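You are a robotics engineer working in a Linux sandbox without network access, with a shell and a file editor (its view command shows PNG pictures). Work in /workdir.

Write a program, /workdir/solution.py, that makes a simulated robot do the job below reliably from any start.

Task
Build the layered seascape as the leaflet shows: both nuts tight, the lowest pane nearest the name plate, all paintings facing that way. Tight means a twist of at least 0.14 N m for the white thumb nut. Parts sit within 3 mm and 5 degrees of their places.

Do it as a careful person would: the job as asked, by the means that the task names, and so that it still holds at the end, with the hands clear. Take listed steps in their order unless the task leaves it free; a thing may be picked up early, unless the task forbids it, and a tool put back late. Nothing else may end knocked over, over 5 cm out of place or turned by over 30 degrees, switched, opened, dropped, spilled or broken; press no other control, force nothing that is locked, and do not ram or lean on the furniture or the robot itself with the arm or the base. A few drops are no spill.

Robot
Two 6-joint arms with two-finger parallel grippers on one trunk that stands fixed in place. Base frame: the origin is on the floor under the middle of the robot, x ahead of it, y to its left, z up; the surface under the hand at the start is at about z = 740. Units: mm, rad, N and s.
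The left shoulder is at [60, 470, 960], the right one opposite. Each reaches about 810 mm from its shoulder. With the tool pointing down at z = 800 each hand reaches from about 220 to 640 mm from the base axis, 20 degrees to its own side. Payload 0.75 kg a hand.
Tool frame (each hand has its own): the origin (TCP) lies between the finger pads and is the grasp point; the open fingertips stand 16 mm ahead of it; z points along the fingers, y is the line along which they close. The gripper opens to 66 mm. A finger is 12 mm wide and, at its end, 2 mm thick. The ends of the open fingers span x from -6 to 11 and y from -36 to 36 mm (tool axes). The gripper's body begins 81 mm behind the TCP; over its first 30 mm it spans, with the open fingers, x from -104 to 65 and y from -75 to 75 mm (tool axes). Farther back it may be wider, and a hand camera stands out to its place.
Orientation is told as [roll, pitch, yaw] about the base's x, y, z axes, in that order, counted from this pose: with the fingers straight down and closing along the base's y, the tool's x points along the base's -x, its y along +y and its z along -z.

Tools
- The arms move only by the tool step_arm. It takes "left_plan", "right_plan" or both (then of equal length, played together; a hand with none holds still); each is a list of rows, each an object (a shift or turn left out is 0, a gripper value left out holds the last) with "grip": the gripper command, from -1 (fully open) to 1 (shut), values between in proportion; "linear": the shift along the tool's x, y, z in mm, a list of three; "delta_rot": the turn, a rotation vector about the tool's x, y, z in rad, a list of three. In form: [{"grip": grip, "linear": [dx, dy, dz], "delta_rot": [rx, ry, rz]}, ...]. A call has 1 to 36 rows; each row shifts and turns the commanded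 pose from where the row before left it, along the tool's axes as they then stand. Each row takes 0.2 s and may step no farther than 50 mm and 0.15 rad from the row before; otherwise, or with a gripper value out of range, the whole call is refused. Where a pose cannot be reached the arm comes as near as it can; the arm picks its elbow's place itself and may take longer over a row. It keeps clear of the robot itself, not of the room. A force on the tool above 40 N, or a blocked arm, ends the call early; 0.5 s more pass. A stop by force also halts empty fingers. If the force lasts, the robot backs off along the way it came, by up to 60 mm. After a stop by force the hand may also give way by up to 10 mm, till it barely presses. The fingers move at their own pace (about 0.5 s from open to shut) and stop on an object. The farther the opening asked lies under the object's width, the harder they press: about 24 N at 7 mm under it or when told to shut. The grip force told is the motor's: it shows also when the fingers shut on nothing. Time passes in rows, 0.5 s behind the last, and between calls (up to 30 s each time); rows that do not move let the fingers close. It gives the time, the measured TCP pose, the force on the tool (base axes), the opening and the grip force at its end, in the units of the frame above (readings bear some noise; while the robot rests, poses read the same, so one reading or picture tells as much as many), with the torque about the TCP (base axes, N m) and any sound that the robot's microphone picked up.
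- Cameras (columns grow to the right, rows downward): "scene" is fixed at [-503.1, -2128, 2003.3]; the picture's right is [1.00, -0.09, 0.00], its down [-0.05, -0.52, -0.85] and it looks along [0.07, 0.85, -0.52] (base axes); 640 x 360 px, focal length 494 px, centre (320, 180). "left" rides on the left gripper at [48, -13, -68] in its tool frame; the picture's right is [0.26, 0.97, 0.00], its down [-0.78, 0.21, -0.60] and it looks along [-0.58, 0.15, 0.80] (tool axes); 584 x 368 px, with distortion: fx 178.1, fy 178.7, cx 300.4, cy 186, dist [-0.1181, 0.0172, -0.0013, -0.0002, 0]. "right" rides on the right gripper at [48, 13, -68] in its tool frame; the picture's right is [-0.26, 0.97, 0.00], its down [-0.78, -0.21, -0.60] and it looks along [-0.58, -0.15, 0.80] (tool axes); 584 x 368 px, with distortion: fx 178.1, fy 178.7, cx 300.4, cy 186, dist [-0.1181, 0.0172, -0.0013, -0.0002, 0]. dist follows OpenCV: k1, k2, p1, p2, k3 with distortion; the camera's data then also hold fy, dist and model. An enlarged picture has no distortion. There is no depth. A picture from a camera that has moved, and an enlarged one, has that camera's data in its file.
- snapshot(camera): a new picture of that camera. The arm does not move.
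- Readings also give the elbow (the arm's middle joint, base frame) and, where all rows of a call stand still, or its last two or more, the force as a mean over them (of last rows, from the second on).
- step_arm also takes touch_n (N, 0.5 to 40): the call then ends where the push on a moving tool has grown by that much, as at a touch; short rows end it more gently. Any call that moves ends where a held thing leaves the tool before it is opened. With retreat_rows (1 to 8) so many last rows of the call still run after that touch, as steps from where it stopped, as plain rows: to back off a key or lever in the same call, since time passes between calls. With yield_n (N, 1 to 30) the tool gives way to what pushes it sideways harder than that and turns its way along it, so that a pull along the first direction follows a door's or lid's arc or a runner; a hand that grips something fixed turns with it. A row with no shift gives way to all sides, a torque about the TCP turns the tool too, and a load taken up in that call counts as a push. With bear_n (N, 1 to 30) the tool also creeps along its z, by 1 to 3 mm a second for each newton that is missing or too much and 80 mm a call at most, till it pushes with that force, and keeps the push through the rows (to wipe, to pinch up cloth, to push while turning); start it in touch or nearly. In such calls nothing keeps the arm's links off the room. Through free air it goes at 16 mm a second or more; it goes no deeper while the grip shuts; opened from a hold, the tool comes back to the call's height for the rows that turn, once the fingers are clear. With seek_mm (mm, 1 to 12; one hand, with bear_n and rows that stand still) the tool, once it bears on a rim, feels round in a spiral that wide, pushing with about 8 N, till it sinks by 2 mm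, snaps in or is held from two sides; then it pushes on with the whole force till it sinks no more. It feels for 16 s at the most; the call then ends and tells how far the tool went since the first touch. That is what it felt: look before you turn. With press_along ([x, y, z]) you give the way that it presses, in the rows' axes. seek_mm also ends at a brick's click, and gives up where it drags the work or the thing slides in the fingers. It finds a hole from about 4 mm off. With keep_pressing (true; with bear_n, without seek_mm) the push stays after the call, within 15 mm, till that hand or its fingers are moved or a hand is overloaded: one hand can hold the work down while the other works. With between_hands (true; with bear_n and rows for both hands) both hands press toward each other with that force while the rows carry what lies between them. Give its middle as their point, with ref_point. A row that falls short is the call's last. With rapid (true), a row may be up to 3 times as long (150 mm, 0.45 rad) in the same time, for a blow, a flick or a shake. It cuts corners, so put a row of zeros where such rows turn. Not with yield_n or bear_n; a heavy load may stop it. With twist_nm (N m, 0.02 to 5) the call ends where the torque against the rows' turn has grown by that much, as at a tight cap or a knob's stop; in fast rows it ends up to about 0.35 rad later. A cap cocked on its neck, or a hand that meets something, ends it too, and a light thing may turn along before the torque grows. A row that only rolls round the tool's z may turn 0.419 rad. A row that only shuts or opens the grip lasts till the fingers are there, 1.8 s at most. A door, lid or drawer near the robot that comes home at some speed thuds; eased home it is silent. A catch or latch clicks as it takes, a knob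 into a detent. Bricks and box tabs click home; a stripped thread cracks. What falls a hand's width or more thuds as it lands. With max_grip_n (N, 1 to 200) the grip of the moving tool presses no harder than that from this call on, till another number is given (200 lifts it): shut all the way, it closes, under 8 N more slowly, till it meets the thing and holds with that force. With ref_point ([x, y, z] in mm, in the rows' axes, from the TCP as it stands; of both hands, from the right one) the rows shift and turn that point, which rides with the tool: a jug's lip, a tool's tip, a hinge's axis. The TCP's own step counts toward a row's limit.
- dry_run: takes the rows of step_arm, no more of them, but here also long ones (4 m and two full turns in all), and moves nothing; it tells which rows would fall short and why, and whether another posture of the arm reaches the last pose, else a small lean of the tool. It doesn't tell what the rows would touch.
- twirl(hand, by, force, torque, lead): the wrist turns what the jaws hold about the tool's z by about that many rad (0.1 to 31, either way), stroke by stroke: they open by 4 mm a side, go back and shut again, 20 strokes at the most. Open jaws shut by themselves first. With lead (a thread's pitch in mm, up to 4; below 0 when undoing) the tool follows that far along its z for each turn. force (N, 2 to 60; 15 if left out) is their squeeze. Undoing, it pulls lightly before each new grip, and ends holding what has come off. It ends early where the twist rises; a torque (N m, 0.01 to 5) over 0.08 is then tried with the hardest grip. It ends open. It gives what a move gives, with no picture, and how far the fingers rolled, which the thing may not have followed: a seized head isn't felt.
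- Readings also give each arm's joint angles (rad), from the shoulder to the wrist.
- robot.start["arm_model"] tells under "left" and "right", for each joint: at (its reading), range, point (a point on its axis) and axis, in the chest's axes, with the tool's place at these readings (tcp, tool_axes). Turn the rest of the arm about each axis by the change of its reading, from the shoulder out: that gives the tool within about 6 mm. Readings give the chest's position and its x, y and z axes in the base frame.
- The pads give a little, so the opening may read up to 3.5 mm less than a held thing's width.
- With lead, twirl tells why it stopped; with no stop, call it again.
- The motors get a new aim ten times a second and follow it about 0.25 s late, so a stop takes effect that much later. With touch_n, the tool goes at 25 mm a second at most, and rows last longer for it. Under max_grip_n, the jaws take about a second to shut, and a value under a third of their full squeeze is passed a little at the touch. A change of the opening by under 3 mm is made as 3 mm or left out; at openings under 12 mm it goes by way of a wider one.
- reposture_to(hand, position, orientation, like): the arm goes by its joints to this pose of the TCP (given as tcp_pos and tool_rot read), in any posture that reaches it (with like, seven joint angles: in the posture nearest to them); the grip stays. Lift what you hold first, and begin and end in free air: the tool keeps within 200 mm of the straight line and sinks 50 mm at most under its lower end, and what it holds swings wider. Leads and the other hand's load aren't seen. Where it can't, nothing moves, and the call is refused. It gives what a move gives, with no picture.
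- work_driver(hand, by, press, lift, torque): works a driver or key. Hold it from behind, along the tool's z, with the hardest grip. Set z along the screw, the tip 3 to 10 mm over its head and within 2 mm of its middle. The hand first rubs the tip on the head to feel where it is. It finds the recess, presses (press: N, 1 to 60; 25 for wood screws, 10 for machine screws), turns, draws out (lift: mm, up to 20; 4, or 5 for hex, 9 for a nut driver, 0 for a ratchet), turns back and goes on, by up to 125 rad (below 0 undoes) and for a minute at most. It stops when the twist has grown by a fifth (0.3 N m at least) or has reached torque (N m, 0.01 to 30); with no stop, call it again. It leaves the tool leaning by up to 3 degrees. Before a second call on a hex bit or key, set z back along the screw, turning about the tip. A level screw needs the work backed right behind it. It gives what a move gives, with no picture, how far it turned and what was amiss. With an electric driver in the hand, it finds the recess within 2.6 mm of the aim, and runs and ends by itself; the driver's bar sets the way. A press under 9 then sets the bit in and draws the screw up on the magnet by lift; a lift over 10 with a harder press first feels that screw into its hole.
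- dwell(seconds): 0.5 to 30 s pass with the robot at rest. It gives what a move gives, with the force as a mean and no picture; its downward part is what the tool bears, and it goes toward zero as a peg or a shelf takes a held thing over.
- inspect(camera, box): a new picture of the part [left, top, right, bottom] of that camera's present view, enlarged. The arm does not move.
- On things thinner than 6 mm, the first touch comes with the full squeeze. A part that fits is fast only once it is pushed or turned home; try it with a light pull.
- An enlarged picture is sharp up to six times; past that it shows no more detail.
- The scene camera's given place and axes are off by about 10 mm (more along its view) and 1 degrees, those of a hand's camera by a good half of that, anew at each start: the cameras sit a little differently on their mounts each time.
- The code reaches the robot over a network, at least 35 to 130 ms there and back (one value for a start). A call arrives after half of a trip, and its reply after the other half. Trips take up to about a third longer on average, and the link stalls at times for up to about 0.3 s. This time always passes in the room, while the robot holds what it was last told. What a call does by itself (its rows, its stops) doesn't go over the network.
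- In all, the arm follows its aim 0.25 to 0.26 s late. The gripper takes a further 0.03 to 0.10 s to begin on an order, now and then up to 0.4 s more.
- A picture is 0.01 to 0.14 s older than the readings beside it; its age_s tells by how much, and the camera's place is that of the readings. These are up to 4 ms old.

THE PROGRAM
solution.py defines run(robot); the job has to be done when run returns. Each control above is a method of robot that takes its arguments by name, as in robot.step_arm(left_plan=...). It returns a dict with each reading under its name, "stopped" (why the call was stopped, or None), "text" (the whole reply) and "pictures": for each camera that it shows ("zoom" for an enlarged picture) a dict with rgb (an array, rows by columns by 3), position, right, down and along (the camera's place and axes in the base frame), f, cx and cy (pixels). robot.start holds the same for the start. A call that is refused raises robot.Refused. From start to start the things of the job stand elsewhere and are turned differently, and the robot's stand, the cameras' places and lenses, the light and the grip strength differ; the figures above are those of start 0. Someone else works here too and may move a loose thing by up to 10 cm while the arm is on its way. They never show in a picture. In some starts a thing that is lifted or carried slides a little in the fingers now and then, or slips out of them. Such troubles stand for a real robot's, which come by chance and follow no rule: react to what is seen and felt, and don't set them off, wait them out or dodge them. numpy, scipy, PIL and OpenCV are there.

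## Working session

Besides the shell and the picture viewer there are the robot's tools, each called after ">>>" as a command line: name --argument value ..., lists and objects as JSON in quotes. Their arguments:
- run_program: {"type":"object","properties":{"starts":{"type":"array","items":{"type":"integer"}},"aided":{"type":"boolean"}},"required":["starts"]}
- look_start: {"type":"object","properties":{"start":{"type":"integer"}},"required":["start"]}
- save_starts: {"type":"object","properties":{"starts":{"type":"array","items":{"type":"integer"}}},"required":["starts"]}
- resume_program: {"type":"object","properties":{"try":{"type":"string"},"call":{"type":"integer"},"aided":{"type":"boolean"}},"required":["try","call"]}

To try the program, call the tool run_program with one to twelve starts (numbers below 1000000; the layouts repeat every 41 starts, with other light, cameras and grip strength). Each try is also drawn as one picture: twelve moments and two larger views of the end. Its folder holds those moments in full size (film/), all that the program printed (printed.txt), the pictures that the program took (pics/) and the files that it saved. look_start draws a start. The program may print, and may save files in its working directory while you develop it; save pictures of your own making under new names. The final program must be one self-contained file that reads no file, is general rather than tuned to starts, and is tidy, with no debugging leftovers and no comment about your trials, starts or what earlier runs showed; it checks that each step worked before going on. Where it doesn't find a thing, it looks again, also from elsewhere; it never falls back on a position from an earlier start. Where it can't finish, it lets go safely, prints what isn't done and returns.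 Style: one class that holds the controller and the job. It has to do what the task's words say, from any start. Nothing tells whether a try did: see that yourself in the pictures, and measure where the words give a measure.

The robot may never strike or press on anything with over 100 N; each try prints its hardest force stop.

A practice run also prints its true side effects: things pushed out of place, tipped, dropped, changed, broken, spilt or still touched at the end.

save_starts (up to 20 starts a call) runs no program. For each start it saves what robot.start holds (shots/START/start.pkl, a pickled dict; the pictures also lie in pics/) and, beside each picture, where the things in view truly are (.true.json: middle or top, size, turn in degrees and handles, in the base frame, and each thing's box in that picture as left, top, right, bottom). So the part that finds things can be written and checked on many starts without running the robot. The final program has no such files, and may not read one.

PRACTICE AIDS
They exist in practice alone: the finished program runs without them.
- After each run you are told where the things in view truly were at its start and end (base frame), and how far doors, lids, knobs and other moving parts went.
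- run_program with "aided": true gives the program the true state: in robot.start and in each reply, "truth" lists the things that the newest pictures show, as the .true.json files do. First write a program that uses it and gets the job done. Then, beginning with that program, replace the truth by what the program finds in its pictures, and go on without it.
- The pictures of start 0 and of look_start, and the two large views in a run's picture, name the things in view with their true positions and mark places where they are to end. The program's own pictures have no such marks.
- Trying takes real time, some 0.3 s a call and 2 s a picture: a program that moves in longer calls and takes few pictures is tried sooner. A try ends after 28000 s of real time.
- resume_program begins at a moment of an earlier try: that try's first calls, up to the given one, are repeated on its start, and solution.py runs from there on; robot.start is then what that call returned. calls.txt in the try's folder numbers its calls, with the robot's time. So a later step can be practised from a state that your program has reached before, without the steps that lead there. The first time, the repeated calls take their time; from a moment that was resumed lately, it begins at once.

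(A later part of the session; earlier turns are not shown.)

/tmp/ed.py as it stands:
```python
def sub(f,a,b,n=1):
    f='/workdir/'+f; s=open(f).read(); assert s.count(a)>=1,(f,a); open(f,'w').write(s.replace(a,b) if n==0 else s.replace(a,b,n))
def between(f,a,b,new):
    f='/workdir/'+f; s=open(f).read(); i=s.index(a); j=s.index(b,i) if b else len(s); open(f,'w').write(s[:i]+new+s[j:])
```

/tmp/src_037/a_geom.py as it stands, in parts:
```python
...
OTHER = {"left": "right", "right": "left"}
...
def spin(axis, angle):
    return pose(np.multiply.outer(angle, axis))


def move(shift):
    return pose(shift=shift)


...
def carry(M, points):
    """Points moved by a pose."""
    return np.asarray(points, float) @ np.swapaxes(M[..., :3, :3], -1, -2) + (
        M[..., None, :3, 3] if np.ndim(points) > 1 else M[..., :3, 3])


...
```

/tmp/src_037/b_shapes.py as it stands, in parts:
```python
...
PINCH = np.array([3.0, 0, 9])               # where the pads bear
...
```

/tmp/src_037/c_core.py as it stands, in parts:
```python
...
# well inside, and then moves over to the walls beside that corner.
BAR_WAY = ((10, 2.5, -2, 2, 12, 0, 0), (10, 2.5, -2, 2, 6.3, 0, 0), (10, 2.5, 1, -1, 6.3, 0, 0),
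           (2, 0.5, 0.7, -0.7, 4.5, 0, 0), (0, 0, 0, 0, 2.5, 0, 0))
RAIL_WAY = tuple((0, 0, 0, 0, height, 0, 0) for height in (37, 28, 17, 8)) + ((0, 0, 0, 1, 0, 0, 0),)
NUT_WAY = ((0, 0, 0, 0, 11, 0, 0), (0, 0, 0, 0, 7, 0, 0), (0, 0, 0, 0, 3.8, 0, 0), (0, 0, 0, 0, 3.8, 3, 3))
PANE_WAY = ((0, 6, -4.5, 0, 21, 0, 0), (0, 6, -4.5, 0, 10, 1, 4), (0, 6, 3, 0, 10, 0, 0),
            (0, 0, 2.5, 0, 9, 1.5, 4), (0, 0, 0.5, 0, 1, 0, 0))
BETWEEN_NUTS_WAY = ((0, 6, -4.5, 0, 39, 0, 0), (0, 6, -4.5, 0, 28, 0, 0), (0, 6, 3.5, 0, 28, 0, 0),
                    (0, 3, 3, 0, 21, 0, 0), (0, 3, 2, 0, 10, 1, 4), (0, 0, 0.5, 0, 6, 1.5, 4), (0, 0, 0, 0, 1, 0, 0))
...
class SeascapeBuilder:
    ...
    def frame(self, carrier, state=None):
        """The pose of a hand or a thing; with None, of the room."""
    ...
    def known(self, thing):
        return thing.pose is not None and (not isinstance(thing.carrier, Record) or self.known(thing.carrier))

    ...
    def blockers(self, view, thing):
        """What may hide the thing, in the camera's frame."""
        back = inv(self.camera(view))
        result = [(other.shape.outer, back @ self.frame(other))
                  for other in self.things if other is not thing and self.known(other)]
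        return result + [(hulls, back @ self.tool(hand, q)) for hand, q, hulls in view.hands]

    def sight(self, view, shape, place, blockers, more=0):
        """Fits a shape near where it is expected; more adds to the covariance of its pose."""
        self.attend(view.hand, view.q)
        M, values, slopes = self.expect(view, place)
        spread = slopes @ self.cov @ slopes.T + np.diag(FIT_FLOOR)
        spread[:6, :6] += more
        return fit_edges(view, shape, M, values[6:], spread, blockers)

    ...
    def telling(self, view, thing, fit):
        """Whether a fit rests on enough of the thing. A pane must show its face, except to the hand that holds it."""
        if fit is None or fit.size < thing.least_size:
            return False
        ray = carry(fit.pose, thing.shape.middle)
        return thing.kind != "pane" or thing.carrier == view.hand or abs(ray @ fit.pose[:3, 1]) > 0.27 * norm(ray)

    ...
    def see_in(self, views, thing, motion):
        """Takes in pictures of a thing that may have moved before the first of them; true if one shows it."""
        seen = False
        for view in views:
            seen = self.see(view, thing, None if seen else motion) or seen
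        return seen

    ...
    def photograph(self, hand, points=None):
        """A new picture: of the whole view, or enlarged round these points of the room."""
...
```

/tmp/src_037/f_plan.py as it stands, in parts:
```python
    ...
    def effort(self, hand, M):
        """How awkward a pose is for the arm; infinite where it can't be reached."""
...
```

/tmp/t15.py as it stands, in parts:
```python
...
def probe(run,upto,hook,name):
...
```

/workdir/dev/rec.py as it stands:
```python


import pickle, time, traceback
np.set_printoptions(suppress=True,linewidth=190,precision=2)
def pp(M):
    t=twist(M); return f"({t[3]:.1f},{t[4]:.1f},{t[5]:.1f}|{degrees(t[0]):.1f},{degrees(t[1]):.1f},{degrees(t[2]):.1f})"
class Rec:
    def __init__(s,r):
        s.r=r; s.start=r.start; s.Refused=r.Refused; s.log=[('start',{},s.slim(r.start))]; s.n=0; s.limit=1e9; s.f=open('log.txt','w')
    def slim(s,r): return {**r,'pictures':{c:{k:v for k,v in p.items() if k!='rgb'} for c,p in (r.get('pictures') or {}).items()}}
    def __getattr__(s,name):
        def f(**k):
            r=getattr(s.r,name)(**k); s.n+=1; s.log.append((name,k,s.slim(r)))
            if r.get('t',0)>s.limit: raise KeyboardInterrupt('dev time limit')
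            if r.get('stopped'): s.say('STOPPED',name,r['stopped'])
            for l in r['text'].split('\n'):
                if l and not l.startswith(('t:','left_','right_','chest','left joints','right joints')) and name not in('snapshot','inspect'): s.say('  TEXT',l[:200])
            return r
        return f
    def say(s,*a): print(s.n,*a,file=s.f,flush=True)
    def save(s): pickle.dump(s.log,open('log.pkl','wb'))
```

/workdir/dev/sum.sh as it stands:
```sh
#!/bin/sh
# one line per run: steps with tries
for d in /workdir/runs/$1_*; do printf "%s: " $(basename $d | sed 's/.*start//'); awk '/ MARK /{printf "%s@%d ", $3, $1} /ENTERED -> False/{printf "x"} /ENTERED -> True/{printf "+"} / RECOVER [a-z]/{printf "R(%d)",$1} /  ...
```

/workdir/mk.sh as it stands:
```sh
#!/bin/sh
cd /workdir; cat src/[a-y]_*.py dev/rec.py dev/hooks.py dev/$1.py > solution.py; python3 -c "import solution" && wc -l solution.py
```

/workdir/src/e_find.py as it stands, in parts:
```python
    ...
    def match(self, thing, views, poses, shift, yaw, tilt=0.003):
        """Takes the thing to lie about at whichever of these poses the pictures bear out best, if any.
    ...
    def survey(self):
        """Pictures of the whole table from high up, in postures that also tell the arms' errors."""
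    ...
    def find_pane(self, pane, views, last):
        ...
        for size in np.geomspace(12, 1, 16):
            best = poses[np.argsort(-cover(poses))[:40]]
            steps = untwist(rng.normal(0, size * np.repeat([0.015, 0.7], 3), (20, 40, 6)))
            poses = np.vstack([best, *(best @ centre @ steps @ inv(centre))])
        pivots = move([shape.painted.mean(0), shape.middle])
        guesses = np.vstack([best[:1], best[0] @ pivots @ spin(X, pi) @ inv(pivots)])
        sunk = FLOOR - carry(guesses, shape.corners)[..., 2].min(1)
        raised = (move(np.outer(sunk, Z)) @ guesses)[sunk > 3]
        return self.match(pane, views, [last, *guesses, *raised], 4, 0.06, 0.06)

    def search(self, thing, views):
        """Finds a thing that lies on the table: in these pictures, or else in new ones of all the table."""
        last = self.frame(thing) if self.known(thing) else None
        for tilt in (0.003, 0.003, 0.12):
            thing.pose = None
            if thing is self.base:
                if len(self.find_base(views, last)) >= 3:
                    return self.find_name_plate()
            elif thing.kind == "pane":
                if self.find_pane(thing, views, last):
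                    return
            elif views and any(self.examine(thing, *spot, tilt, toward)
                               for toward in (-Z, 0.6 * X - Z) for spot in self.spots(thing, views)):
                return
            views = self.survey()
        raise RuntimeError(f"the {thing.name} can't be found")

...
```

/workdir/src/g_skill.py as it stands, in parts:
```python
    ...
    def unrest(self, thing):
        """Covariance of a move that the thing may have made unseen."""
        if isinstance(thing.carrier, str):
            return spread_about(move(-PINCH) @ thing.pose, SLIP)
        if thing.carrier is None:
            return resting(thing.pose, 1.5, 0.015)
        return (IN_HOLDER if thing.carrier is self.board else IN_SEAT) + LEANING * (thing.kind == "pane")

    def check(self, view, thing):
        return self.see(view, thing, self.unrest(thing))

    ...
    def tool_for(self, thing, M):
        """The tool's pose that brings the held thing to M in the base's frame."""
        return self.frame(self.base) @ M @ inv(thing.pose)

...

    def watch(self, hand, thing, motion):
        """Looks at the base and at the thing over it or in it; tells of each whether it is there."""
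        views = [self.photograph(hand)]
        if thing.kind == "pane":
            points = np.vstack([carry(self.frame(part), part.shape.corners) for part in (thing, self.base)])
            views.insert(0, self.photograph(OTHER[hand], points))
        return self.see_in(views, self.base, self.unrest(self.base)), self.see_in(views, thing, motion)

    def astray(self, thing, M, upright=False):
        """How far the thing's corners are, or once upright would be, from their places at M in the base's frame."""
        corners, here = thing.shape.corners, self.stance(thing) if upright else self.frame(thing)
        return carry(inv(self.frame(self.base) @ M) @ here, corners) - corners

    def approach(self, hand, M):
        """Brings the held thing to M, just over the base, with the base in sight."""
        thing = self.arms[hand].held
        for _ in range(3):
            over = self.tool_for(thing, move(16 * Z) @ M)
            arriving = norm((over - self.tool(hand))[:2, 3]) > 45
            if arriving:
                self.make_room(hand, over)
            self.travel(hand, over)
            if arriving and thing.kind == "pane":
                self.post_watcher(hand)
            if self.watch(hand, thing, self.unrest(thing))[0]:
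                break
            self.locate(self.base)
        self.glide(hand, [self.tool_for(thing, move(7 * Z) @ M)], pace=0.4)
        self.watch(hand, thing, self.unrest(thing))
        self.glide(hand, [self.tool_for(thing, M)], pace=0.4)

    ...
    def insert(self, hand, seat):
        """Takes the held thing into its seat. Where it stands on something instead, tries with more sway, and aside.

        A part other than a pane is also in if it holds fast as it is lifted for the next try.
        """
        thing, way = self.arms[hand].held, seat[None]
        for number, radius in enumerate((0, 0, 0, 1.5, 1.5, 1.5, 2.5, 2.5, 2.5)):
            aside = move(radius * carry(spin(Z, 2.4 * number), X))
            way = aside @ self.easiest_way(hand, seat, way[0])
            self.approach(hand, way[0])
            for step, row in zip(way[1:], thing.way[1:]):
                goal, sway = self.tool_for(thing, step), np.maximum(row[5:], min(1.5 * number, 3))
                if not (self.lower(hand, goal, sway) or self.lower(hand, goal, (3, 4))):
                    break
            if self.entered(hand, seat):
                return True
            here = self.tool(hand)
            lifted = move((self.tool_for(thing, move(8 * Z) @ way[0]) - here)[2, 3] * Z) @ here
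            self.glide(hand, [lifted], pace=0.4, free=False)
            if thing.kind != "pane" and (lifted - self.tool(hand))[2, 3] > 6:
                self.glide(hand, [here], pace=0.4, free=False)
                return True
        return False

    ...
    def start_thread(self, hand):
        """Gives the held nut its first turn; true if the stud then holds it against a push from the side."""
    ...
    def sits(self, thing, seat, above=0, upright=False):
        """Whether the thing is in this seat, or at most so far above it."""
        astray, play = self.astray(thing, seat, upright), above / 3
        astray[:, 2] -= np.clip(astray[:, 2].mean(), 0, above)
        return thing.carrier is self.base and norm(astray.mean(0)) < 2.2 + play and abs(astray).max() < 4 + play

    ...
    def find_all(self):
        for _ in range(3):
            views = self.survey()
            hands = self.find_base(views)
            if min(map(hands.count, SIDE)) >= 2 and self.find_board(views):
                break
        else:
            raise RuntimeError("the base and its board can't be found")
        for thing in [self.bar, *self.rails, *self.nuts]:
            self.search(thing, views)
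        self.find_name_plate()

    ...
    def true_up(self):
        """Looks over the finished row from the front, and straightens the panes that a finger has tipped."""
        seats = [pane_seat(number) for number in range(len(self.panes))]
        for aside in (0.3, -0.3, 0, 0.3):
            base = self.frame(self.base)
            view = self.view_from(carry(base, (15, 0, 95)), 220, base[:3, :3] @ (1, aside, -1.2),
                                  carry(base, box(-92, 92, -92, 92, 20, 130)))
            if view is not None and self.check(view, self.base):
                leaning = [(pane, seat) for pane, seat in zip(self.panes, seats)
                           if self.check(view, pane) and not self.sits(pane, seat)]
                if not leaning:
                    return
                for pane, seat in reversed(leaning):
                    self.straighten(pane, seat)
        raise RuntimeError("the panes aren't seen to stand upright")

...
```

```bash
cd /workdir; cp -r src /tmp/src_039; cat > /tmp/e1.py <<'E'
exec(open('/tmp/ed.py').read())
between('src/c_core.py','BAR_WAY = ','RAIL_WAY = ','''BAR_WAY = ((10, 2.5, -2, 2, 12, 0, 0), (10, 2.5, -2, 2, 5, 0, 0), (10, 2.5, 2, -2.2, 5, 0, 0),
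           (2, 0.5, 1.8, -2.2, 4.5, 0, 0), (0, 0, 0.8, -1, 2.5, 0, 0))
''')
between('src/c_core.py','PANE_WAY = ','BETWEEN_NUTS_WAY = ','''PANE_WAY = ((0, 8, -4.5, 0, 21, 0, 0), (0, 8, -4.5, 0, 11.5, 1, 4), (0, 8, 3.5, 0, 10.5, 0, 0),
            (0, 0, 3, 0, 9, 1.5, 4), (0, 0, 0.5, 0, 1, 0, 0))
''')
between('src/g_skill.py','    def watch(self','    def astray(','''    def watch(self, hand, thing, motion):
        """Looks at the base and at the thing over it or in it; tells of each whether it is there."""
        views = [self.photograph(hand)]
        if thing.kind == "pane":
            points = np.vstack([carry(self.frame(part), part.shape.corners) for part in (thing, self.base)])
            views.insert(0, self.photograph(OTHER[hand], points))
        see = self.see_held_pane if thing.kind == "pane" and thing.carrier == hand else self.see_in
        return self.see_in(views, self.base, self.unrest(self.base)), see(views, thing, motion)

    def see_held_pane(self, views, pane, motion):
        """Takes in pictures of its face and of its edge. False if its face isn't there, even pivoted in the pads."""
        def share(M):
            pane.pose = M
            fit = self.sight(face, pane.shape, functools.partial(self.frame, pane), self.blockers(face, pane), motion)
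            return fit.share if self.telling(face, pane, fit) else 0
        (face, edge), held = views, pane.pose
        seen = self.see(face, pane, motion)
        if seen is False:
            pane.pose = max(move(PINCH) @ spin(Y, np.linspace(-0.45, 0.45, 11)) @ move(-PINCH) @ held, key=share)
            if not self.see(face, pane, motion):
                pane.pose = held
                return False
        self.see(edge, pane, motion if seen is None else None)
        return True

''')
sub('src/g_skill.py','''        self.watch(hand, thing, self.unrest(thing))
        return self.astray(thing, seat)[:, 2].max() < thing.short and (thing.kind != "nut" or self.start_thread(hand))
''','''        if not self.watch(hand, thing, self.unrest(thing))[1] and thing.kind == "pane":
            return False
        return self.astray(thing, seat)[:, 2].max() < thing.short and (thing.kind != "nut" or self.start_thread(hand))
''')
sub('src/g_skill.py','''            self.approach(hand, way[0])
''','''            if number > 1 and self.effort(hand, self.tool_for(thing, way)).max() == np.inf:
                break
            self.approach(hand, way[0])
''')
sub('src/g_skill.py','''                leaning = [(pane, seat) for pane, seat in zip(self.panes, seats)
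                           if self.check(view, pane) and not self.sits(pane, seat)]
                if not leaning:
                    return
''','''                seen = [self.check(view, pane) for pane in self.panes]
                leaning = [(pane, seat) for pane, seat, there in zip(self.panes, seats, seen)
                           if there and not self.sits(pane, seat)]
                if not leaning and False not in seen:
                    return
''')
sub('src/g_skill.py',"the panes aren't seen to stand upright","the panes aren't all seen to stand upright in their notches")
sub('src/e_find.py','''        return self.match(pane, views, [last, *guesses, *raised], 4, 0.06, 0.06)
''','''        return self.match(pane, views, [last, *guesses, *raised], 4, 0.06, 0.06) and not self.mistaken(pane)

    def mistaken(self, pane):
        """Whether the pane seems to be where another one stands."""
        corners = carry(self.frame(pane), pane.shape.corners)
        seen_from = (carry(inv(self.frame(other)), corners) for other in self.panes
                     if other is not pane and isinstance(other.carrier, Record))
        return any(abs(local[:, 1]).max() < 11 and abs(local[:, 0].mean()) < 50 for local in seen_from)
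''')
sub('src/e_find.py','''            views = self.survey()
        raise RuntimeError(f"the {thing.name} can't be found")''','''            thing.pose = None
            views = self.survey()
        raise RuntimeError(f"the {thing.name} can't be found")''')
sub('src/e_find.py','''        last = self.frame(thing) if self.known(thing) else None
        for tilt in (0.003, 0.003, 0.12):
            thing.pose = None
''','''        last, thing.pose = self.frame(thing) if self.known(thing) else None, None
        for tilt in (0.003, 0.003, 0.12):
''')
E
python3 /tmp/e1.py; awk 'length>120' src/*.py; sh mk.sh j1; cat dev/rp.py | head -30
cat > /tmp/t41.py <<'E'
exec(open('/tmp/t15.py').read().split("import copy\ndef h1")[0])
import copy,sys
run,at=sys.argv[1],int(sys.argv[2])
def h(n,B,d,a):
    if abs(n-at)<=1 and a[1].kind=='pane' and len(a[0])==2:
        d,a=copy.deepcopy((d,a)); B.__dict__.update(d); V,p,m=a
        M=p.pose; t0=time.time(); out=B.see_held_pane(V,p,m)
        print(run,n,out,pp(M),'->',pp(p.pose),'in base',pp(inv(B.frame(B.base))@B.frame(p)),f'{time.time()-t0:.1f}s')
probe(run,at+2,h,'see_in')
E
(OMP_NUM_THREADS=1 timeout 200 python3 /tmp/t41.py 039_start492 560 2>&1 | tail -3) & (OMP_NUM_THREADS=1 timeout 200 python3 /tmp/t41.py 038_start493 485 2>&1 | tail -3) ; wait
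```

```text
2324 solution.py
# replay of a logged run: replies and pictures in the logged order, whatever is asked
exec(open('/workdir/dev/env.py').read())
import glob
class Stop(BaseException): pass
class Replay:
    Refused=ZeroDivisionError
    def __init__(s,run,upto=1e9):
        s.L=pickle.load(open(f'/workdir/runs/{run}/log.pkl','rb')); s.n=0; s.upto=upto; st=int(run.split('start')[1])
        s.files=sorted(glob.glob(f'/workdir/runs/{run}/pics/*.png')); s.dir=f'/workdir/runs/{run}/pics'
        s.pics=[(f,json.load(open(f[:-3]+'json'))) for f in s.files]; s.k=0
        s.start=s.fill(s.L[0][2])
    def fill(s,r):
        r=dict(r); out={}
        for c,p in r['pictures'].items():
            for f,j in s.pics:
                if f.endswith(c+'.png') and np.allclose(j['position'],p['position'],atol=.06) and abs(j['f']-p['f'])<.06 and abs(j['cx']-p['cx'])<.06: out[c]={**p,'rgb':cv2.imread(f)[...,::-1]}; break
            else: out[c]={**p,'rgb':np.zeros((368,584,3),np.uint8)}
        r['pictures']=out; return r
    def __getattr__(s,name):
        def f(**k):
            if s.n>=min(s.upto,len(s.L)-1): raise Stop
            s.n+=1; assert s.L[s.n][0]==name,(s.n,name,s.L[s.n][0]); return s.fill(s.L[s.n][2])
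        return f
def replay(run,upto):
    "steps through the log without the program's logic; gives builder and the views taken"
    R=Replay(run); B=SeascapeBuilder(R); views=[]
    for n in range(1,upto+1):
        name,k,_=R.L[n]; r=B.call(name)
        if name in('snapshot','inspect'): v=B.view_of(k['camera'],list(r['pictures'].values())[0]); v.n=n; views.append(v)
    return B,views
A nut is tight: the twist on it has reached 0.32 N m.
A nut is tight: the twist on it has reached 0.30 N m.
038_start493 485 True (-32.5,-0.1,87.9|-175.9,0.0,-37.9) -> (-16.0,-0.1,93.3|179.0,-0.1,18.7) in base (24.6,-13.8,36.6|-10.1,-9.8,-88.9) 0.7s
A nut is tight: the twist on it has reached 0.22 N m.
A nut is tight: the twist on it has reached 0.36 N m.
039_start492 560 True (-61.1,0.0,84.9|-0.1,139.6,-0.0) -> (-41.1,-0.0,98.2|-0.1,153.7,0.0) in base (45.0,20.7,37.4|11.0,11.5,-89.7) 0.6s
```

```bash
cd /workdir; echo '{"to":"bar"}' > cfg.json; sh mk.sh j1
```

```text
2324 solution.py
```

>>> run_program --starts '[475,504,492,501,498,502,493,495]' --aided true

```text
start 475: the program ran to its end; ended at 156 s after 69 calls; force stops 0; side effects: none; picture: runs/040_start475/film.png
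truly, at the start (base frame, mm): seascape base middle [433.0, 40.0, 778.0], turned 90.0 degrees; light bar middle [434.0, 278.0, 758.0], turned -10.0 degrees; notched rail middle [545.0, 169.0, 763.0], turned 90.0 degrees; notched rail middle [515.0, -133.0, 763.0], turned 85.0 degrees; sand pane middle [405.0, -245.0, 775.0], turned -90.0 degrees; surf pane middle [390.0, 305.0, 781.0], turned -90.0 degrees; wave pane middle [515.0, -245.0, 787.0], turned -90.0 degrees; boat pane middle [475.0, 305.0, 793.0], turned -90.0 degrees; lighthouse pane middle [560.0, 305.0, 799.0], turned -90.0 degrees; hill pane middle [630.0, -265.0, 805.0], turned -90.0 degrees; sunset pane middle [652.0, 325.0, 811.0], turned -90.0 degrees; white thumb nut middle [564.0, -221.0, 759.0], turned 149.0 degrees; white thumb nut middle [421.0, 167.0, 759.0], turned -38.0 degrees; seascape board middle [605.0, 30.0, 751.0], turned -90.0 degrees; seascape leaflet middle [777.0, 30.0, 883.0], turned -90.0 degrees
truly, at the end (base frame, mm): seascape base middle [433.0, 40.0, 778.0], turned 90.0 degrees; light bar middle [434.0, 40.0, 771.0], turned -90.0 degrees; notched rail middle [545.0, 169.0, 763.0], turned 90.0 degrees; notched rail middle [515.0, -133.0, 763.0], turned 85.0 degrees; sand pane middle [405.0, -245.0, 775.0], turned -90.0 degrees; surf pane middle [390.0, 305.0, 781.0], turned -90.0 degrees; wave pane middle [515.0, -245.0, 787.0], turned -90.0 degrees; boat pane middle [475.0, 305.0, 793.0], turned -90.0 degrees; lighthouse pane middle [560.0, 305.0, 799.0], turned -90.0 degrees; hill pane middle [630.0, -265.0, 805.0], turned -90.0 degrees; sunset pane middle [653.0, 325.0, 811.0], turned -90.0 degrees; white thumb nut middle [564.0, -221.0, 759.0], turned 149.0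 degrees; white thumb nut middle [421.0, 167.0, 759.0], turned -38.0 degrees; blue glass block middle [625.0, 478.0, 751.0], turned 75.0 degrees; teal t-shirt middle [524.0, -620.0, 770.0], its own corners (two of the hem, then the upper outer ends) [[446.0, -599.0, 742.0], [512.0, -649.0, 745.0], [511.0, -706.0, 741.0], [468.0, -531.0, 741.0]], the middle of its top edge [622.0, -645.0, 749.0], 18% lying open

start 504: the program ran to its end; ended at 147 s after 70 calls; force stops 0; side effects: none; picture: runs/040_start504/film.png
truly, at the start (base frame, mm): seascape base middle [535.0, 30.0, 778.0], turned -90.0 degrees; light bar middle [385.0, 30.0, 758.0], turned 0.0 degrees; notched rail middle [523.0, 194.0, 763.0], turned -104.0 degrees; notched rail middle [459.0, -184.0, 763.0], turned -166.0 degrees; sand pane middle [405.0, -245.0, 775.0], turned -90.0 degrees; surf pane middle [390.0, 305.0, 781.0], turned -90.0 degrees; wave pane middle [515.0, -245.0, 787.0], turned -90.0 degrees; boat pane middle [475.0, 305.0, 793.0], turned -90.0 degrees; lighthouse pane middle [560.0, 305.0, 799.0], turned -90.0 degrees; hill pane middle [630.0, -265.0, 805.0], turned -90.0 degrees; sunset pane middle [652.0, 325.0, 811.0], turned -90.0 degrees; white thumb nut middle [364.0, -219.0, 759.0], turned -116.0 degrees; white thumb nut middle [345.0, 288.0, 759.0], turned -107.0 degrees; seascape board middle [605.0, 30.0, 751.0], turned -90.0 degrees
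truly, at the end (base frame, mm): seascape base middle [535.0, 30.0, 778.0], turned -90.0 degrees; light bar middle [535.0, 30.0, 771.0], turned 90.0 degrees; notched rail middle [523.0, 194.0, 763.0], turned -104.0 degrees; notched rail middle [459.0, -184.0, 763.0], turned -166.0 degrees; sand pane middle [405.0, -245.0, 775.0], turned -90.0 degrees; surf pane middle [390.0, 305.0, 781.0], turned -90.0 degrees; wave pane middle [515.0, -245.0, 787.0], turned -90.0 degrees; boat pane middle [475.0, 305.0, 793.0], turned -90.0 degrees; lighthouse pane middle [560.0, 305.0, 799.0], turned -90.0 degrees; hill pane middle [630.0, -265.0, 805.0], turned -90.0 degrees; sunset pane middle [653.0, 325.0, 811.0], turned -90.0 degrees; white thumb nut middle [364.0, -219.0, 759.0], turned -116.0 degrees; teal t-shirt middle [524.0, -620.0, 770.0], its own corners (two of the hem, then the upper outer ends) [[446.0, -599.0, 742.0], [512.0, -649.0, 745.0], [511.0, -706.0, 741.0], [468.0, -531.0, 741.0]], the middle of its top edge [622.0, -645.0, 749.0], 18% lying open; blue glass block middle [625.0, 478.0, 751.0], turned 75.0 degrees

start 492: the program ran to its end; ended at 152 s after 71 calls; force stops 0; side effects: none; picture: runs/040_start492/film.png
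truly, at the start (base frame, mm): seascape base middle [535.0, 30.0, 778.0], turned -90.0 degrees; light bar middle [388.0, 13.0, 758.0], turned 10.0 degrees; notched rail middle [545.0, 169.0, 763.0], turned 90.0 degrees; notched rail middle [544.0, -144.0, 763.0], turned 91.0 degrees; sand pane middle [405.0, -245.0, 775.0], turned -90.0 degrees; surf pane middle [390.0, 305.0, 781.0], turned -90.0 degrees; wave pane middle [515.0, -245.0, 787.0], turned -90.0 degrees; boat pane middle [475.0, 305.0, 793.0], turned -90.0 degrees; lighthouse pane middle [560.0, 305.0, 799.0], turned -90.0 degrees; hill pane middle [630.0, -265.0, 805.0], turned -90.0 degrees; sunset pane middle [652.0, 325.0, 811.0], turned -90.0 degrees; white thumb nut middle [466.0, -101.0, 759.0], turned 167.0 degrees; white thumb nut middle [422.0, 285.0, 759.0], turned -178.0 degrees; seascape board middle [605.0, 30.0, 751.0], turned -90.0 degrees
truly, at the end (base frame, mm): seascape base middle [535.0, 30.0, 778.0], turned -90.0 degrees; light bar middle [535.0, 31.0, 771.0], turned 90.0 degrees; notched rail middle [545.0, 169.0, 763.0], turned 90.0 degrees; notched rail middle [544.0, -144.0, 763.0], turned 91.0 degrees; sand pane middle [405.0, -245.0, 775.0], turned -90.0 degrees; surf pane middle [390.0, 305.0, 781.0], turned -90.0 degrees; wave pane middle [515.0, -245.0, 787.0], turned -90.0 degrees; boat pane middle [475.0, 305.0, 793.0], turned -90.0 degrees; lighthouse pane middle [560.0, 305.0, 799.0], turned -90.0 degrees; hill pane middle [630.0, -265.0, 805.0], turned -90.0 degrees; sunset pane middle [653.0, 325.0, 811.0], turned -90.0 degrees; white thumb nut middle [466.0, -101.0, 759.0], turned 167.0 degrees; white thumb nut middle [422.0, 285.0, 759.0], turned -178.0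 degrees; teal t-shirt middle [524.0, -620.0, 770.0], its own corners (two of the hem, then the upper outer ends) [[446.0, -599.0, 742.0], [512.0, -649.0, 745.0], [511.0, -706.0, 741.0], [468.0, -531.0, 741.0]], the middle of its top edge [622.0, -645.0, 749.0], 18% lying open; blue glass block middle [625.0, 478.0, 751.0], turned 75.0 degrees

start 501: the program ran to its end; ended at 137 s after 68 calls; force stops 0; side effects: none; picture: runs/040_start501/film.png
truly, at the start (base frame, mm): seascape base middle [487.0, 139.0, 778.0], turned -88.0 degrees; light bar middle [337.0, 133.0, 758.0], turned 2.0 degrees; notched rail middle [491.0, 278.0, 763.0], turned 92.0 degrees; notched rail middle [502.0, 0.0, 763.0], turned -88.0 degrees; sand pane middle [367.0, -141.0, 775.0], turned -88.0 degrees; surf pane middle [332.0, 408.0, 781.0], turned -88.0 degrees; wave pane middle [476.0, -137.0, 787.0], turned -88.0 degrees; boat pane middle [417.0, 411.0, 793.0], turned -88.0 degrees; lighthouse pane middle [502.0, 414.0, 799.0], turned -88.0 degrees; hill pane middle [592.0, -153.0, 805.0], turned -88.0 degrees; sunset pane middle [593.0, 438.0, 811.0], turned -88.0 degrees; white thumb nut middle [289.0, 80.0, 759.0], turned -85.0 degrees; white thumb nut middle [358.0, 14.0, 759.0], turned 51.0 degrees; seascape board middle [556.0, 141.0, 751.0], turned -88.0 degrees; seascape leaflet middle [728.0, 147.0, 883.0], turned -88.0 degrees
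truly, at the end (base frame, mm): seascape base middle [486.0, 139.0, 778.0], turned -88.0 degrees; light bar middle [486.0, 139.0, 771.0], turned -88.0 degrees; notched rail middle [491.0, 278.0, 763.0], turned 92.0 degrees; notched rail middle [502.0, 0.0, 763.0], turned -88.0 degrees; sand pane middle [367.0, -141.0, 775.0], turned -88.0 degrees; surf pane middle [332.0, 408.0, 781.0], turned -88.0 degrees; wave pane middle [476.0, -137.0, 787.0], turned -88.0 degrees; boat pane middle [417.0, 411.0, 793.0], turned -88.0 degrees; lighthouse pane middle [502.0, 414.0, 799.0], turned -88.0 degrees; hill pane middle [592.0, -153.0, 805.0], turned -88.0 degrees; sunset pane middle [593.0, 438.0, 811.0], turned -88.0 degrees; white thumb nut middle [289.0, 80.0, 759.0], turned -85.0 degrees; white thumb nut middle [358.0, 14.0, 759.0], turned 51.0 degrees; teal t-shirt middle [473.0, -470.0, 770.0], its own corners (two of the hem, then the upper outer ends) [[396.0, -449.0, 742.0], [462.0, -499.0, 745.0], [461.0, -556.0, 741.0], [418.0, -381.0, 741.0]], the middle of its top edge [572.0, -495.0, 749.0], 18% lying open; seascape board middle [556.0, 141.0, 751.0], turned -88.0 degrees

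start 498: the program ran to its end; ended at 148 s after 70 calls; force stops 0; side effects: none; picture: runs/040_start498/film.png
truly, at the start (base frame, mm): seascape base middle [507.0, 31.0, 778.0], turned -86.0 degrees; light bar middle [327.0, 125.0, 758.0], turned -168.0 degrees; notched rail middle [507.0, 170.0, 763.0], turned 94.0 degrees; notched rail middle [486.0, -115.0, 763.0], turned -74.0 degrees; sand pane middle [398.0, -253.0, 775.0], turned -86.0 degrees; surf pane middle [343.0, 295.0, 781.0], turned -86.0 degrees; wave pane middle [508.0, -245.0, 787.0], turned -86.0 degrees; boat pane middle [427.0, 301.0, 793.0], turned -86.0 degrees; lighthouse pane middle [512.0, 307.0, 799.0], turned -86.0 degrees; hill pane middle [624.0, -256.0, 805.0], turned -86.0 degrees; sunset pane middle [603.0, 334.0, 811.0], turned -86.0 degrees; white thumb nut middle [347.0, -163.0, 759.0], turned -152.0 degrees; white thumb nut middle [308.0, 258.0, 759.0], turned -45.0 degrees; seascape board middle [577.0, 36.0, 751.0], turned -86.0 degrees; seascape leaflet middle [748.0, 49.0, 883.0], turned -86.0 degrees
truly, at the end (base frame, mm): seascape base middle [507.0, 31.0, 778.0], turned -86.0 degrees; light bar middle [508.0, 30.0, 771.0], turned 94.0 degrees; notched rail middle [507.0, 170.0, 763.0], turned 94.0 degrees; notched rail middle [486.0, -115.0, 763.0], turned -74.0 degrees; sand pane middle [398.0, -253.0, 775.0], turned -86.0 degrees; surf pane middle [343.0, 295.0, 781.0], turned -86.0 degrees; wave pane middle [508.0, -245.0, 787.0], turned -86.0 degrees; boat pane middle [427.0, 301.0, 793.0], turned -86.0 degrees; lighthouse pane middle [512.0, 307.0, 799.0], turned -86.0 degrees; hill pane middle [624.0, -256.0, 805.0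], turned -86.0 degrees; sunset pane middle [603.0, 334.0, 811.0], turned -86.0 degrees; white thumb nut middle [347.0, -163.0, 759.0], turned -152.0 degrees; teal t-shirt middle [474.0, -570.0, 770.0], its own corners (two of the hem, then the upper outer ends) [[396.0, -549.0, 742.0], [462.0, -599.0, 745.0], [461.0, -656.0, 741.0], [418.0, -481.0, 741.0]], the middle of its top edge [572.0, -595.0, 749.0], 18% lying open; blue glass block middle [575.0, 528.0, 751.0], turned 75.0 degrees

start 502: the program ran to its end; ended at 154 s after 71 calls; force stops 0; side effects: none; picture: runs/040_start502/film.png
truly, at the start (base frame, mm): seascape base middle [530.0, 19.0, 778.0], turned -91.0 degrees; light bar middle [351.0, 5.0, 758.0], turned -172.0 degrees; notched rail middle [542.0, 158.0, 763.0], turned 89.0 degrees; notched rail middle [538.0, -121.0, 763.0], turned -91.0 degrees; sand pane middle [396.0, -254.0, 775.0], turned -91.0 degrees; surf pane middle [389.0, 296.0, 781.0], turned -91.0 degrees; wave pane middle [506.0, -256.0, 787.0], turned -91.0 degrees; boat pane middle [474.0, 295.0, 793.0], turned -91.0 degrees; lighthouse pane middle [559.0, 293.0, 799.0], turned -91.0 degrees; hill pane middle [621.0, -278.0, 805.0], turned -91.0 degrees; sunset pane middle [652.0, 312.0, 811.0], turned -91.0 degrees; white thumb nut middle [434.0, 206.0, 759.0], turned -133.0 degrees; seascape board middle [600.0, 18.0, 751.0], turned -91.0 degrees
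truly, at the end (base frame, mm): seascape base middle [530.0, 19.0, 778.0], turned -91.0 degrees; light bar middle [530.0, 19.0, 771.0], turned -91.0 degrees; notched rail middle [542.0, 158.0, 763.0], turned 89.0 degrees; notched rail middle [538.0, -121.0, 763.0], turned -91.0 degrees; sand pane middle [396.0, -254.0, 775.0], turned -91.0 degrees; surf pane middle [389.0, 296.0, 781.0], turned -91.0 degrees; wave pane middle [506.0, -256.0, 787.0], turned -91.0 degrees; boat pane middle [474.0, 295.0, 793.0], turned -91.0 degrees; lighthouse pane middle [559.0, 293.0, 799.0], turned -91.0 degrees; hill pane middle [621.0, -278.0, 805.0], turned -91.0 degrees; sunset pane middle [652.0, 312.0, 811.0], turned -91.0 degrees; white thumb nut middle [542.0, -239.0, 759.0], turned 33.0 degrees; white thumb nut middle [434.0, 206.0, 759.0], turned -133.0 degrees; teal t-shirt middle [523.0, -620.0, 770.0], its own corners (two of the hem, then the upper outer ends) [[446.0, -599.0, 742.0], [512.0, -649.0, 745.0], [511.0, -706.0, 741.0], [468.0, -531.0, 741.0]], the middle of its top edge [622.0, -645.0, 749.0], 18% lying open; blue glass block middle [625.0, 478.0, 751.0], turned 75.0 degrees

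start 493: the program ran to its end; ended at 162 s after 72 calls; force stops 0; side effects: none; picture: runs/040_start493/film.png
truly, at the start (base frame, mm): seascape base middle [535.0, 24.0, 778.0], turned -89.0 degrees; light bar middle [390.0, 34.0, 758.0], turned 7.0 degrees; notched rail middle [523.0, 177.0, 763.0], turned -110.0 degrees; notched rail middle [547.0, -115.0, 763.0], turned -89.0 degrees; sand pane middle [409.0, -253.0, 775.0], turned -89.0 degrees; surf pane middle [386.0, 297.0, 781.0], turned -89.0 degrees; wave pane middle [519.0, -252.0, 787.0], turned -89.0 degrees; boat pane middle [471.0, 298.0, 793.0], turned -89.0 degrees; lighthouse pane middle [556.0, 299.0, 799.0], turned -89.0 degrees; hill pane middle [634.0, -270.0, 805.0], turned -89.0 degrees; sunset pane middle [648.0, 320.0, 811.0], turned -89.0 degrees; white thumb nut middle [467.0, -219.0, 759.0], turned -22.0 degrees; white thumb nut middle [340.0, 254.0, 759.0], turned 17.0 degrees; seascape board middle [605.0, 25.0, 751.0], turned -89.0 degrees
truly, at the end (base frame, mm): seascape base middle [534.0, 24.0, 778.0], turned -89.0 degrees; light bar middle [534.0, 24.0, 771.0], turned 91.0 degrees; notched rail middle [523.0, 177.0, 763.0], turned -110.0 degrees; notched rail middle [547.0, -115.0, 763.0], turned -89.0 degrees; sand pane middle [409.0, -253.0, 775.0], turned -89.0 degrees; surf pane middle [386.0, 297.0, 781.0], turned -89.0 degrees; wave pane middle [519.0, -252.0, 787.0], turned -89.0 degrees; boat pane middle [471.0, 298.0, 793.0], turned -89.0 degrees; lighthouse pane middle [556.0, 299.0, 799.0], turned -89.0 degrees; hill pane middle [634.0, -270.0, 805.0], turned -89.0 degrees; sunset pane middle [648.0, 320.0, 811.0], turned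 -89.0 degrees; white thumb nut middle [467.0, -219.0, 759.0], turned -22.0 degrees; white thumb nut middle [340.0, 254.0, 759.0], turned 17.0 degrees; blue glass block middle [625.0, 478.0, 751.0], turned 75.0 degrees; teal t-shirt middle [523.0, -620.0, 770.0], its own corners (two of the hem, then the upper outer ends) [[446.0, -599.0, 742.0], [512.0, -649.0, 745.0], [511.0, -706.0, 741.0], [468.0, -531.0, 741.0]], the middle of its top edge [622.0, -645.0, 749.0], 18% lying open

start 495: the program ran to its end; ended at 151 s after 71 calls; force stops 0; side effects: none; picture: runs/040_start495/film.png
truly, at the start (base frame, mm): seascape base middle [475.0, 32.0, 778.0], turned -90.0 degrees; light bar middle [298.0, -63.0, 758.0], turned 6.0 degrees; notched rail middle [484.0, 171.0, 763.0], turned 90.0 degrees; notched rail middle [486.0, -108.0, 763.0], turned -90.0 degrees; sand pane middle [347.0, -244.0, 775.0], turned -90.0 degrees; surf pane middle [329.0, 306.0, 781.0], turned -90.0 degrees; wave pane middle [457.0, -243.0, 787.0], turned -90.0 degrees; boat pane middle [414.0, 306.0, 793.0], turned -90.0 degrees; lighthouse pane middle [499.0, 307.0, 799.0], turned -90.0 degrees; hill pane middle [572.0, -263.0, 805.0], turned -90.0 degrees; sunset pane middle [591.0, 327.0, 811.0], turned -90.0 degrees; white thumb nut middle [346.0, -72.0, 759.0], turned 39.0 degrees; white thumb nut middle [351.0, 220.0, 759.0], turned -175.0 degrees; seascape board middle [545.0, 32.0, 751.0], turned -90.0 degrees; seascape leaflet middle [717.0, 33.0, 883.0], turned -90.0 degrees
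truly, at the end (base frame, mm): seascape base middle [475.0, 32.0, 778.0], turned -90.0 degrees; light bar middle [475.0, 32.0, 771.0], turned 91.0 degrees; notched rail middle [484.0, 171.0, 763.0], turned 90.0 degrees; notched rail middle [486.0, -108.0, 763.0], turned -90.0 degrees; sand pane middle [347.0, -244.0, 775.0], turned -90.0 degrees; surf pane middle [329.0, 306.0, 781.0], turned -90.0 degrees; wave pane middle [457.0, -243.0, 787.0], turned -90.0 degrees; boat pane middle [414.0, 306.0, 793.0], turned -90.0 degrees; lighthouse pane middle [499.0, 307.0, 799.0], turned -90.0 degrees; hill pane middle [572.0, -263.0, 805.0], turned -90.0 degrees; sunset pane middle [591.0, 327.0, 811.0], turned -90.0 degrees; white thumb nut middle [346.0, -72.0, 759.0], turned 39.0 degrees; white thumb nut middle [351.0, 220.0, 759.0], turned -175.0 degrees; teal t-shirt middle [474.0, -570.0, 770.0], its own corners (two of the hem, then the upper outer ends) [[396.0, -549.0, 742.0], [462.0, -599.0, 745.0], [461.0, -656.0, 741.0], [418.0, -481.0, 741.0]], the middle of its top edge [572.0, -595.0, 749.0], 18% lying open; blue glass block middle [575.0, 528.0, 751.0], turned 75.0 degrees
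```

```bash
cd /workdir; sh dev/sum.sh 040; for s in 475 504 492 498; do echo == $s; grep -E "glide.*in base|ENTERED ->" runs/040_start$s/log.txt | sed 's/ glide//; s/F \[[^]]*\]//' | cut -c1-170 | tail -9; done
```

```text
475: found@46 +bar@68 
492: found@47 +bar@70 
493: found@48 +bar@71 
495: found@47 +bar@70 
498: found@47 +bar@69 
501: found@46 +bar@67 
502: found@47 +bar@70 
504: found@46 +bar@69 
== 475
54   left True miss [ 1.07  0.93 -2.18] [ 0.18  0.13 -0.01]  op 20.7 in base (-3.4,-238.7,33.5|-0.3,0.1,-99.6)
58   left True miss [-0.5  -0.17  0.56] [-0.1   0.1  -0.15]  op 20.7 in base (2.6,2.3,37.8|-4.1,-15.8,179.1)
60   left True miss [-0.4   1.2  -2.33] [0.02 0.06 0.09]  op 20.7 in base (2.4,0.7,28.0|4.0,15.7,-179.2)
61   left True miss [ 0.79  0.3  -1.75] [0.06 0.06 0.23]  op 20.7 in base (1.2,1.5,21.6|4.0,15.6,-179.0)
62   left True miss [-2.02 -2.29 -1.67] [ 0.16  0.02 -0.44]  op 20.7 in base (0.1,0.4,21.7|-4.0,-15.4,178.9)
63   left True miss [-1.55 -2.91 -0.24] [ 0.06 -0.1  -0.27]  op 20.7 in base (-0.3,0.9,18.6|-0.6,-3.0,179.7)
64   left True miss [-0.39 -2.42  2.67] [ 0.18 -0.17 -0.13]  op 20.7 in base (-0.5,1.5,18.5|0.3,0.3,179.9)
65 ENTERED -> True
== 504
55   left True miss [-2.77  1.97 -0.98] [ 0.37  0.34 -0.24]  op 20.9 in base (-151.8,2.5,34.3|0.5,0.0,90.0)
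59   left True miss [-1.03 -0.42 -3.08] [ 0.08  0.19 -0.15]  op 20.9 in base (-3.1,-2.4,34.3|4.2,15.5,179.1)
61   left True miss [-1.25 -0.03 -2.93] [ 0.21  0.21 -0.22]  op 20.9 in base (-3.3,-2.0,27.4|4.3,15.3,179.1)
62   left True miss [-0.15  1.19 -1.26] [0.2  0.03 0.22]  op 20.9 in base (-2.2,-0.7,22.1|-3.9,-15.4,-179.1)
63   left True miss [-2.5  -1.29  0.49] [ 0.1   0.16 -0.17]  op 20.9 in base (-0.6,0.9,23.8|4.2,15.5,179.1)
64   left True miss [-1.13 -2.02  0.53] [-0.19  0.07  0.13]  op 20.9 in base (0.7,0.1,19.3|-0.9,-3.4,-179.8)
65   left True miss [-0.33 -1.52  2.79] [-0.07 -0.33  0.07]  op 20.9 in base (0.6,-0.5,18.5|0.5,-0.1,-179.9)
66 ENTERED -> True
== 492
56   left True miss [-1.28  0.86 -3.55] [ 0.41  0.34 -0.33]  op 21.1 in base (-147.9,-16.0,31.7|0.5,-0.1,99.3)
60   left True miss [ 1.65 -1.12  1.87] [-0.43 -0.45 -0.14]  op 21.1 in base (-0.2,-3.3,39.3|3.2,16.3,179.0)
62   left True miss [ 1.43 -1.82  2.07] [-0.48 -0.45 -0.11]  op 21.1 in base (-0.4,-4.0,32.5|3.2,16.4,179.1)
63   left True miss [ 0.55 -0.72  1.12] [-0.21 -0.13 -0.02]  op 21.1 in base (-1.4,-2.8,24.5|3.7,16.0,179.2)
64   left True miss [-1.84 -1.91 -1.81] [-0.06 -0.05 -0.23]  op 21.1 in base (0.2,0.2,21.6|3.9,15.7,179.0)
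65   left True miss [-1.4  -1.82 -2.1 ] [0.05 0.09 0.18]  op 21.1 in base (0.4,0.4,16.6|-0.9,-3.1,-179.8)
66   left True miss [-0.48 -0.63  0.74] [ 0.04 -0.1   0.25]  op 21.1 in base (0.4,0.4,16.5|0.2,0.1,-179.7)
67 ENTERED -> True
== 498
56   left True miss [-1.6   0.57 -1.78] [ 0.25 -0.1   0.3 ]  op 21.0 in base (-175.3,108.4,33.6|0.2,0.1,-82.3)
59   left True miss [ 0.3   0.65 -3.02] [0.57 0.1  0.05]  op 21.0 in base (-1.7,-1.2,34.3|-4.0,-14.8,-179.3)
61   left True miss [ 0.46 -1.28  0.42] [-0.07  0.06 -0.  ]  op 21.0 in base (-1.7,-3.3,30.8|4.0,15.8,179.3)
62   left True miss [ 1.51 -1.32  1.12] [-0.19 -0.35 -0.  ]  op 21.0 in base (-0.5,-3.5,24.5|3.4,16.0,179.2)
63   left True miss [-1.34 -4.68  0.85] [-0.27 -0.27 -0.37]  op 21.0 in base (0.4,-2.5,24.3|3.6,16.1,178.8)
64   left True miss [-0.91 -1.52 -0.56] [-0.13  0.   -0.17]  op 21.0 in base (0.8,0.7,18.2|0.8,3.3,179.8)
65   left True miss [ 0.01 -0.    1.41] [-0.08 -0.01 -0.06]  op 21.0 in base (0.8,1.0,17.1|-0.0,0.1,179.9)
66 ENTERED -> True
```

```bash
cd /workdir; echo '{"to":"true"}' > cfg.json; sh mk.sh j1; cp -r src /tmp/src_041
```

```text
2324 solution.py
```

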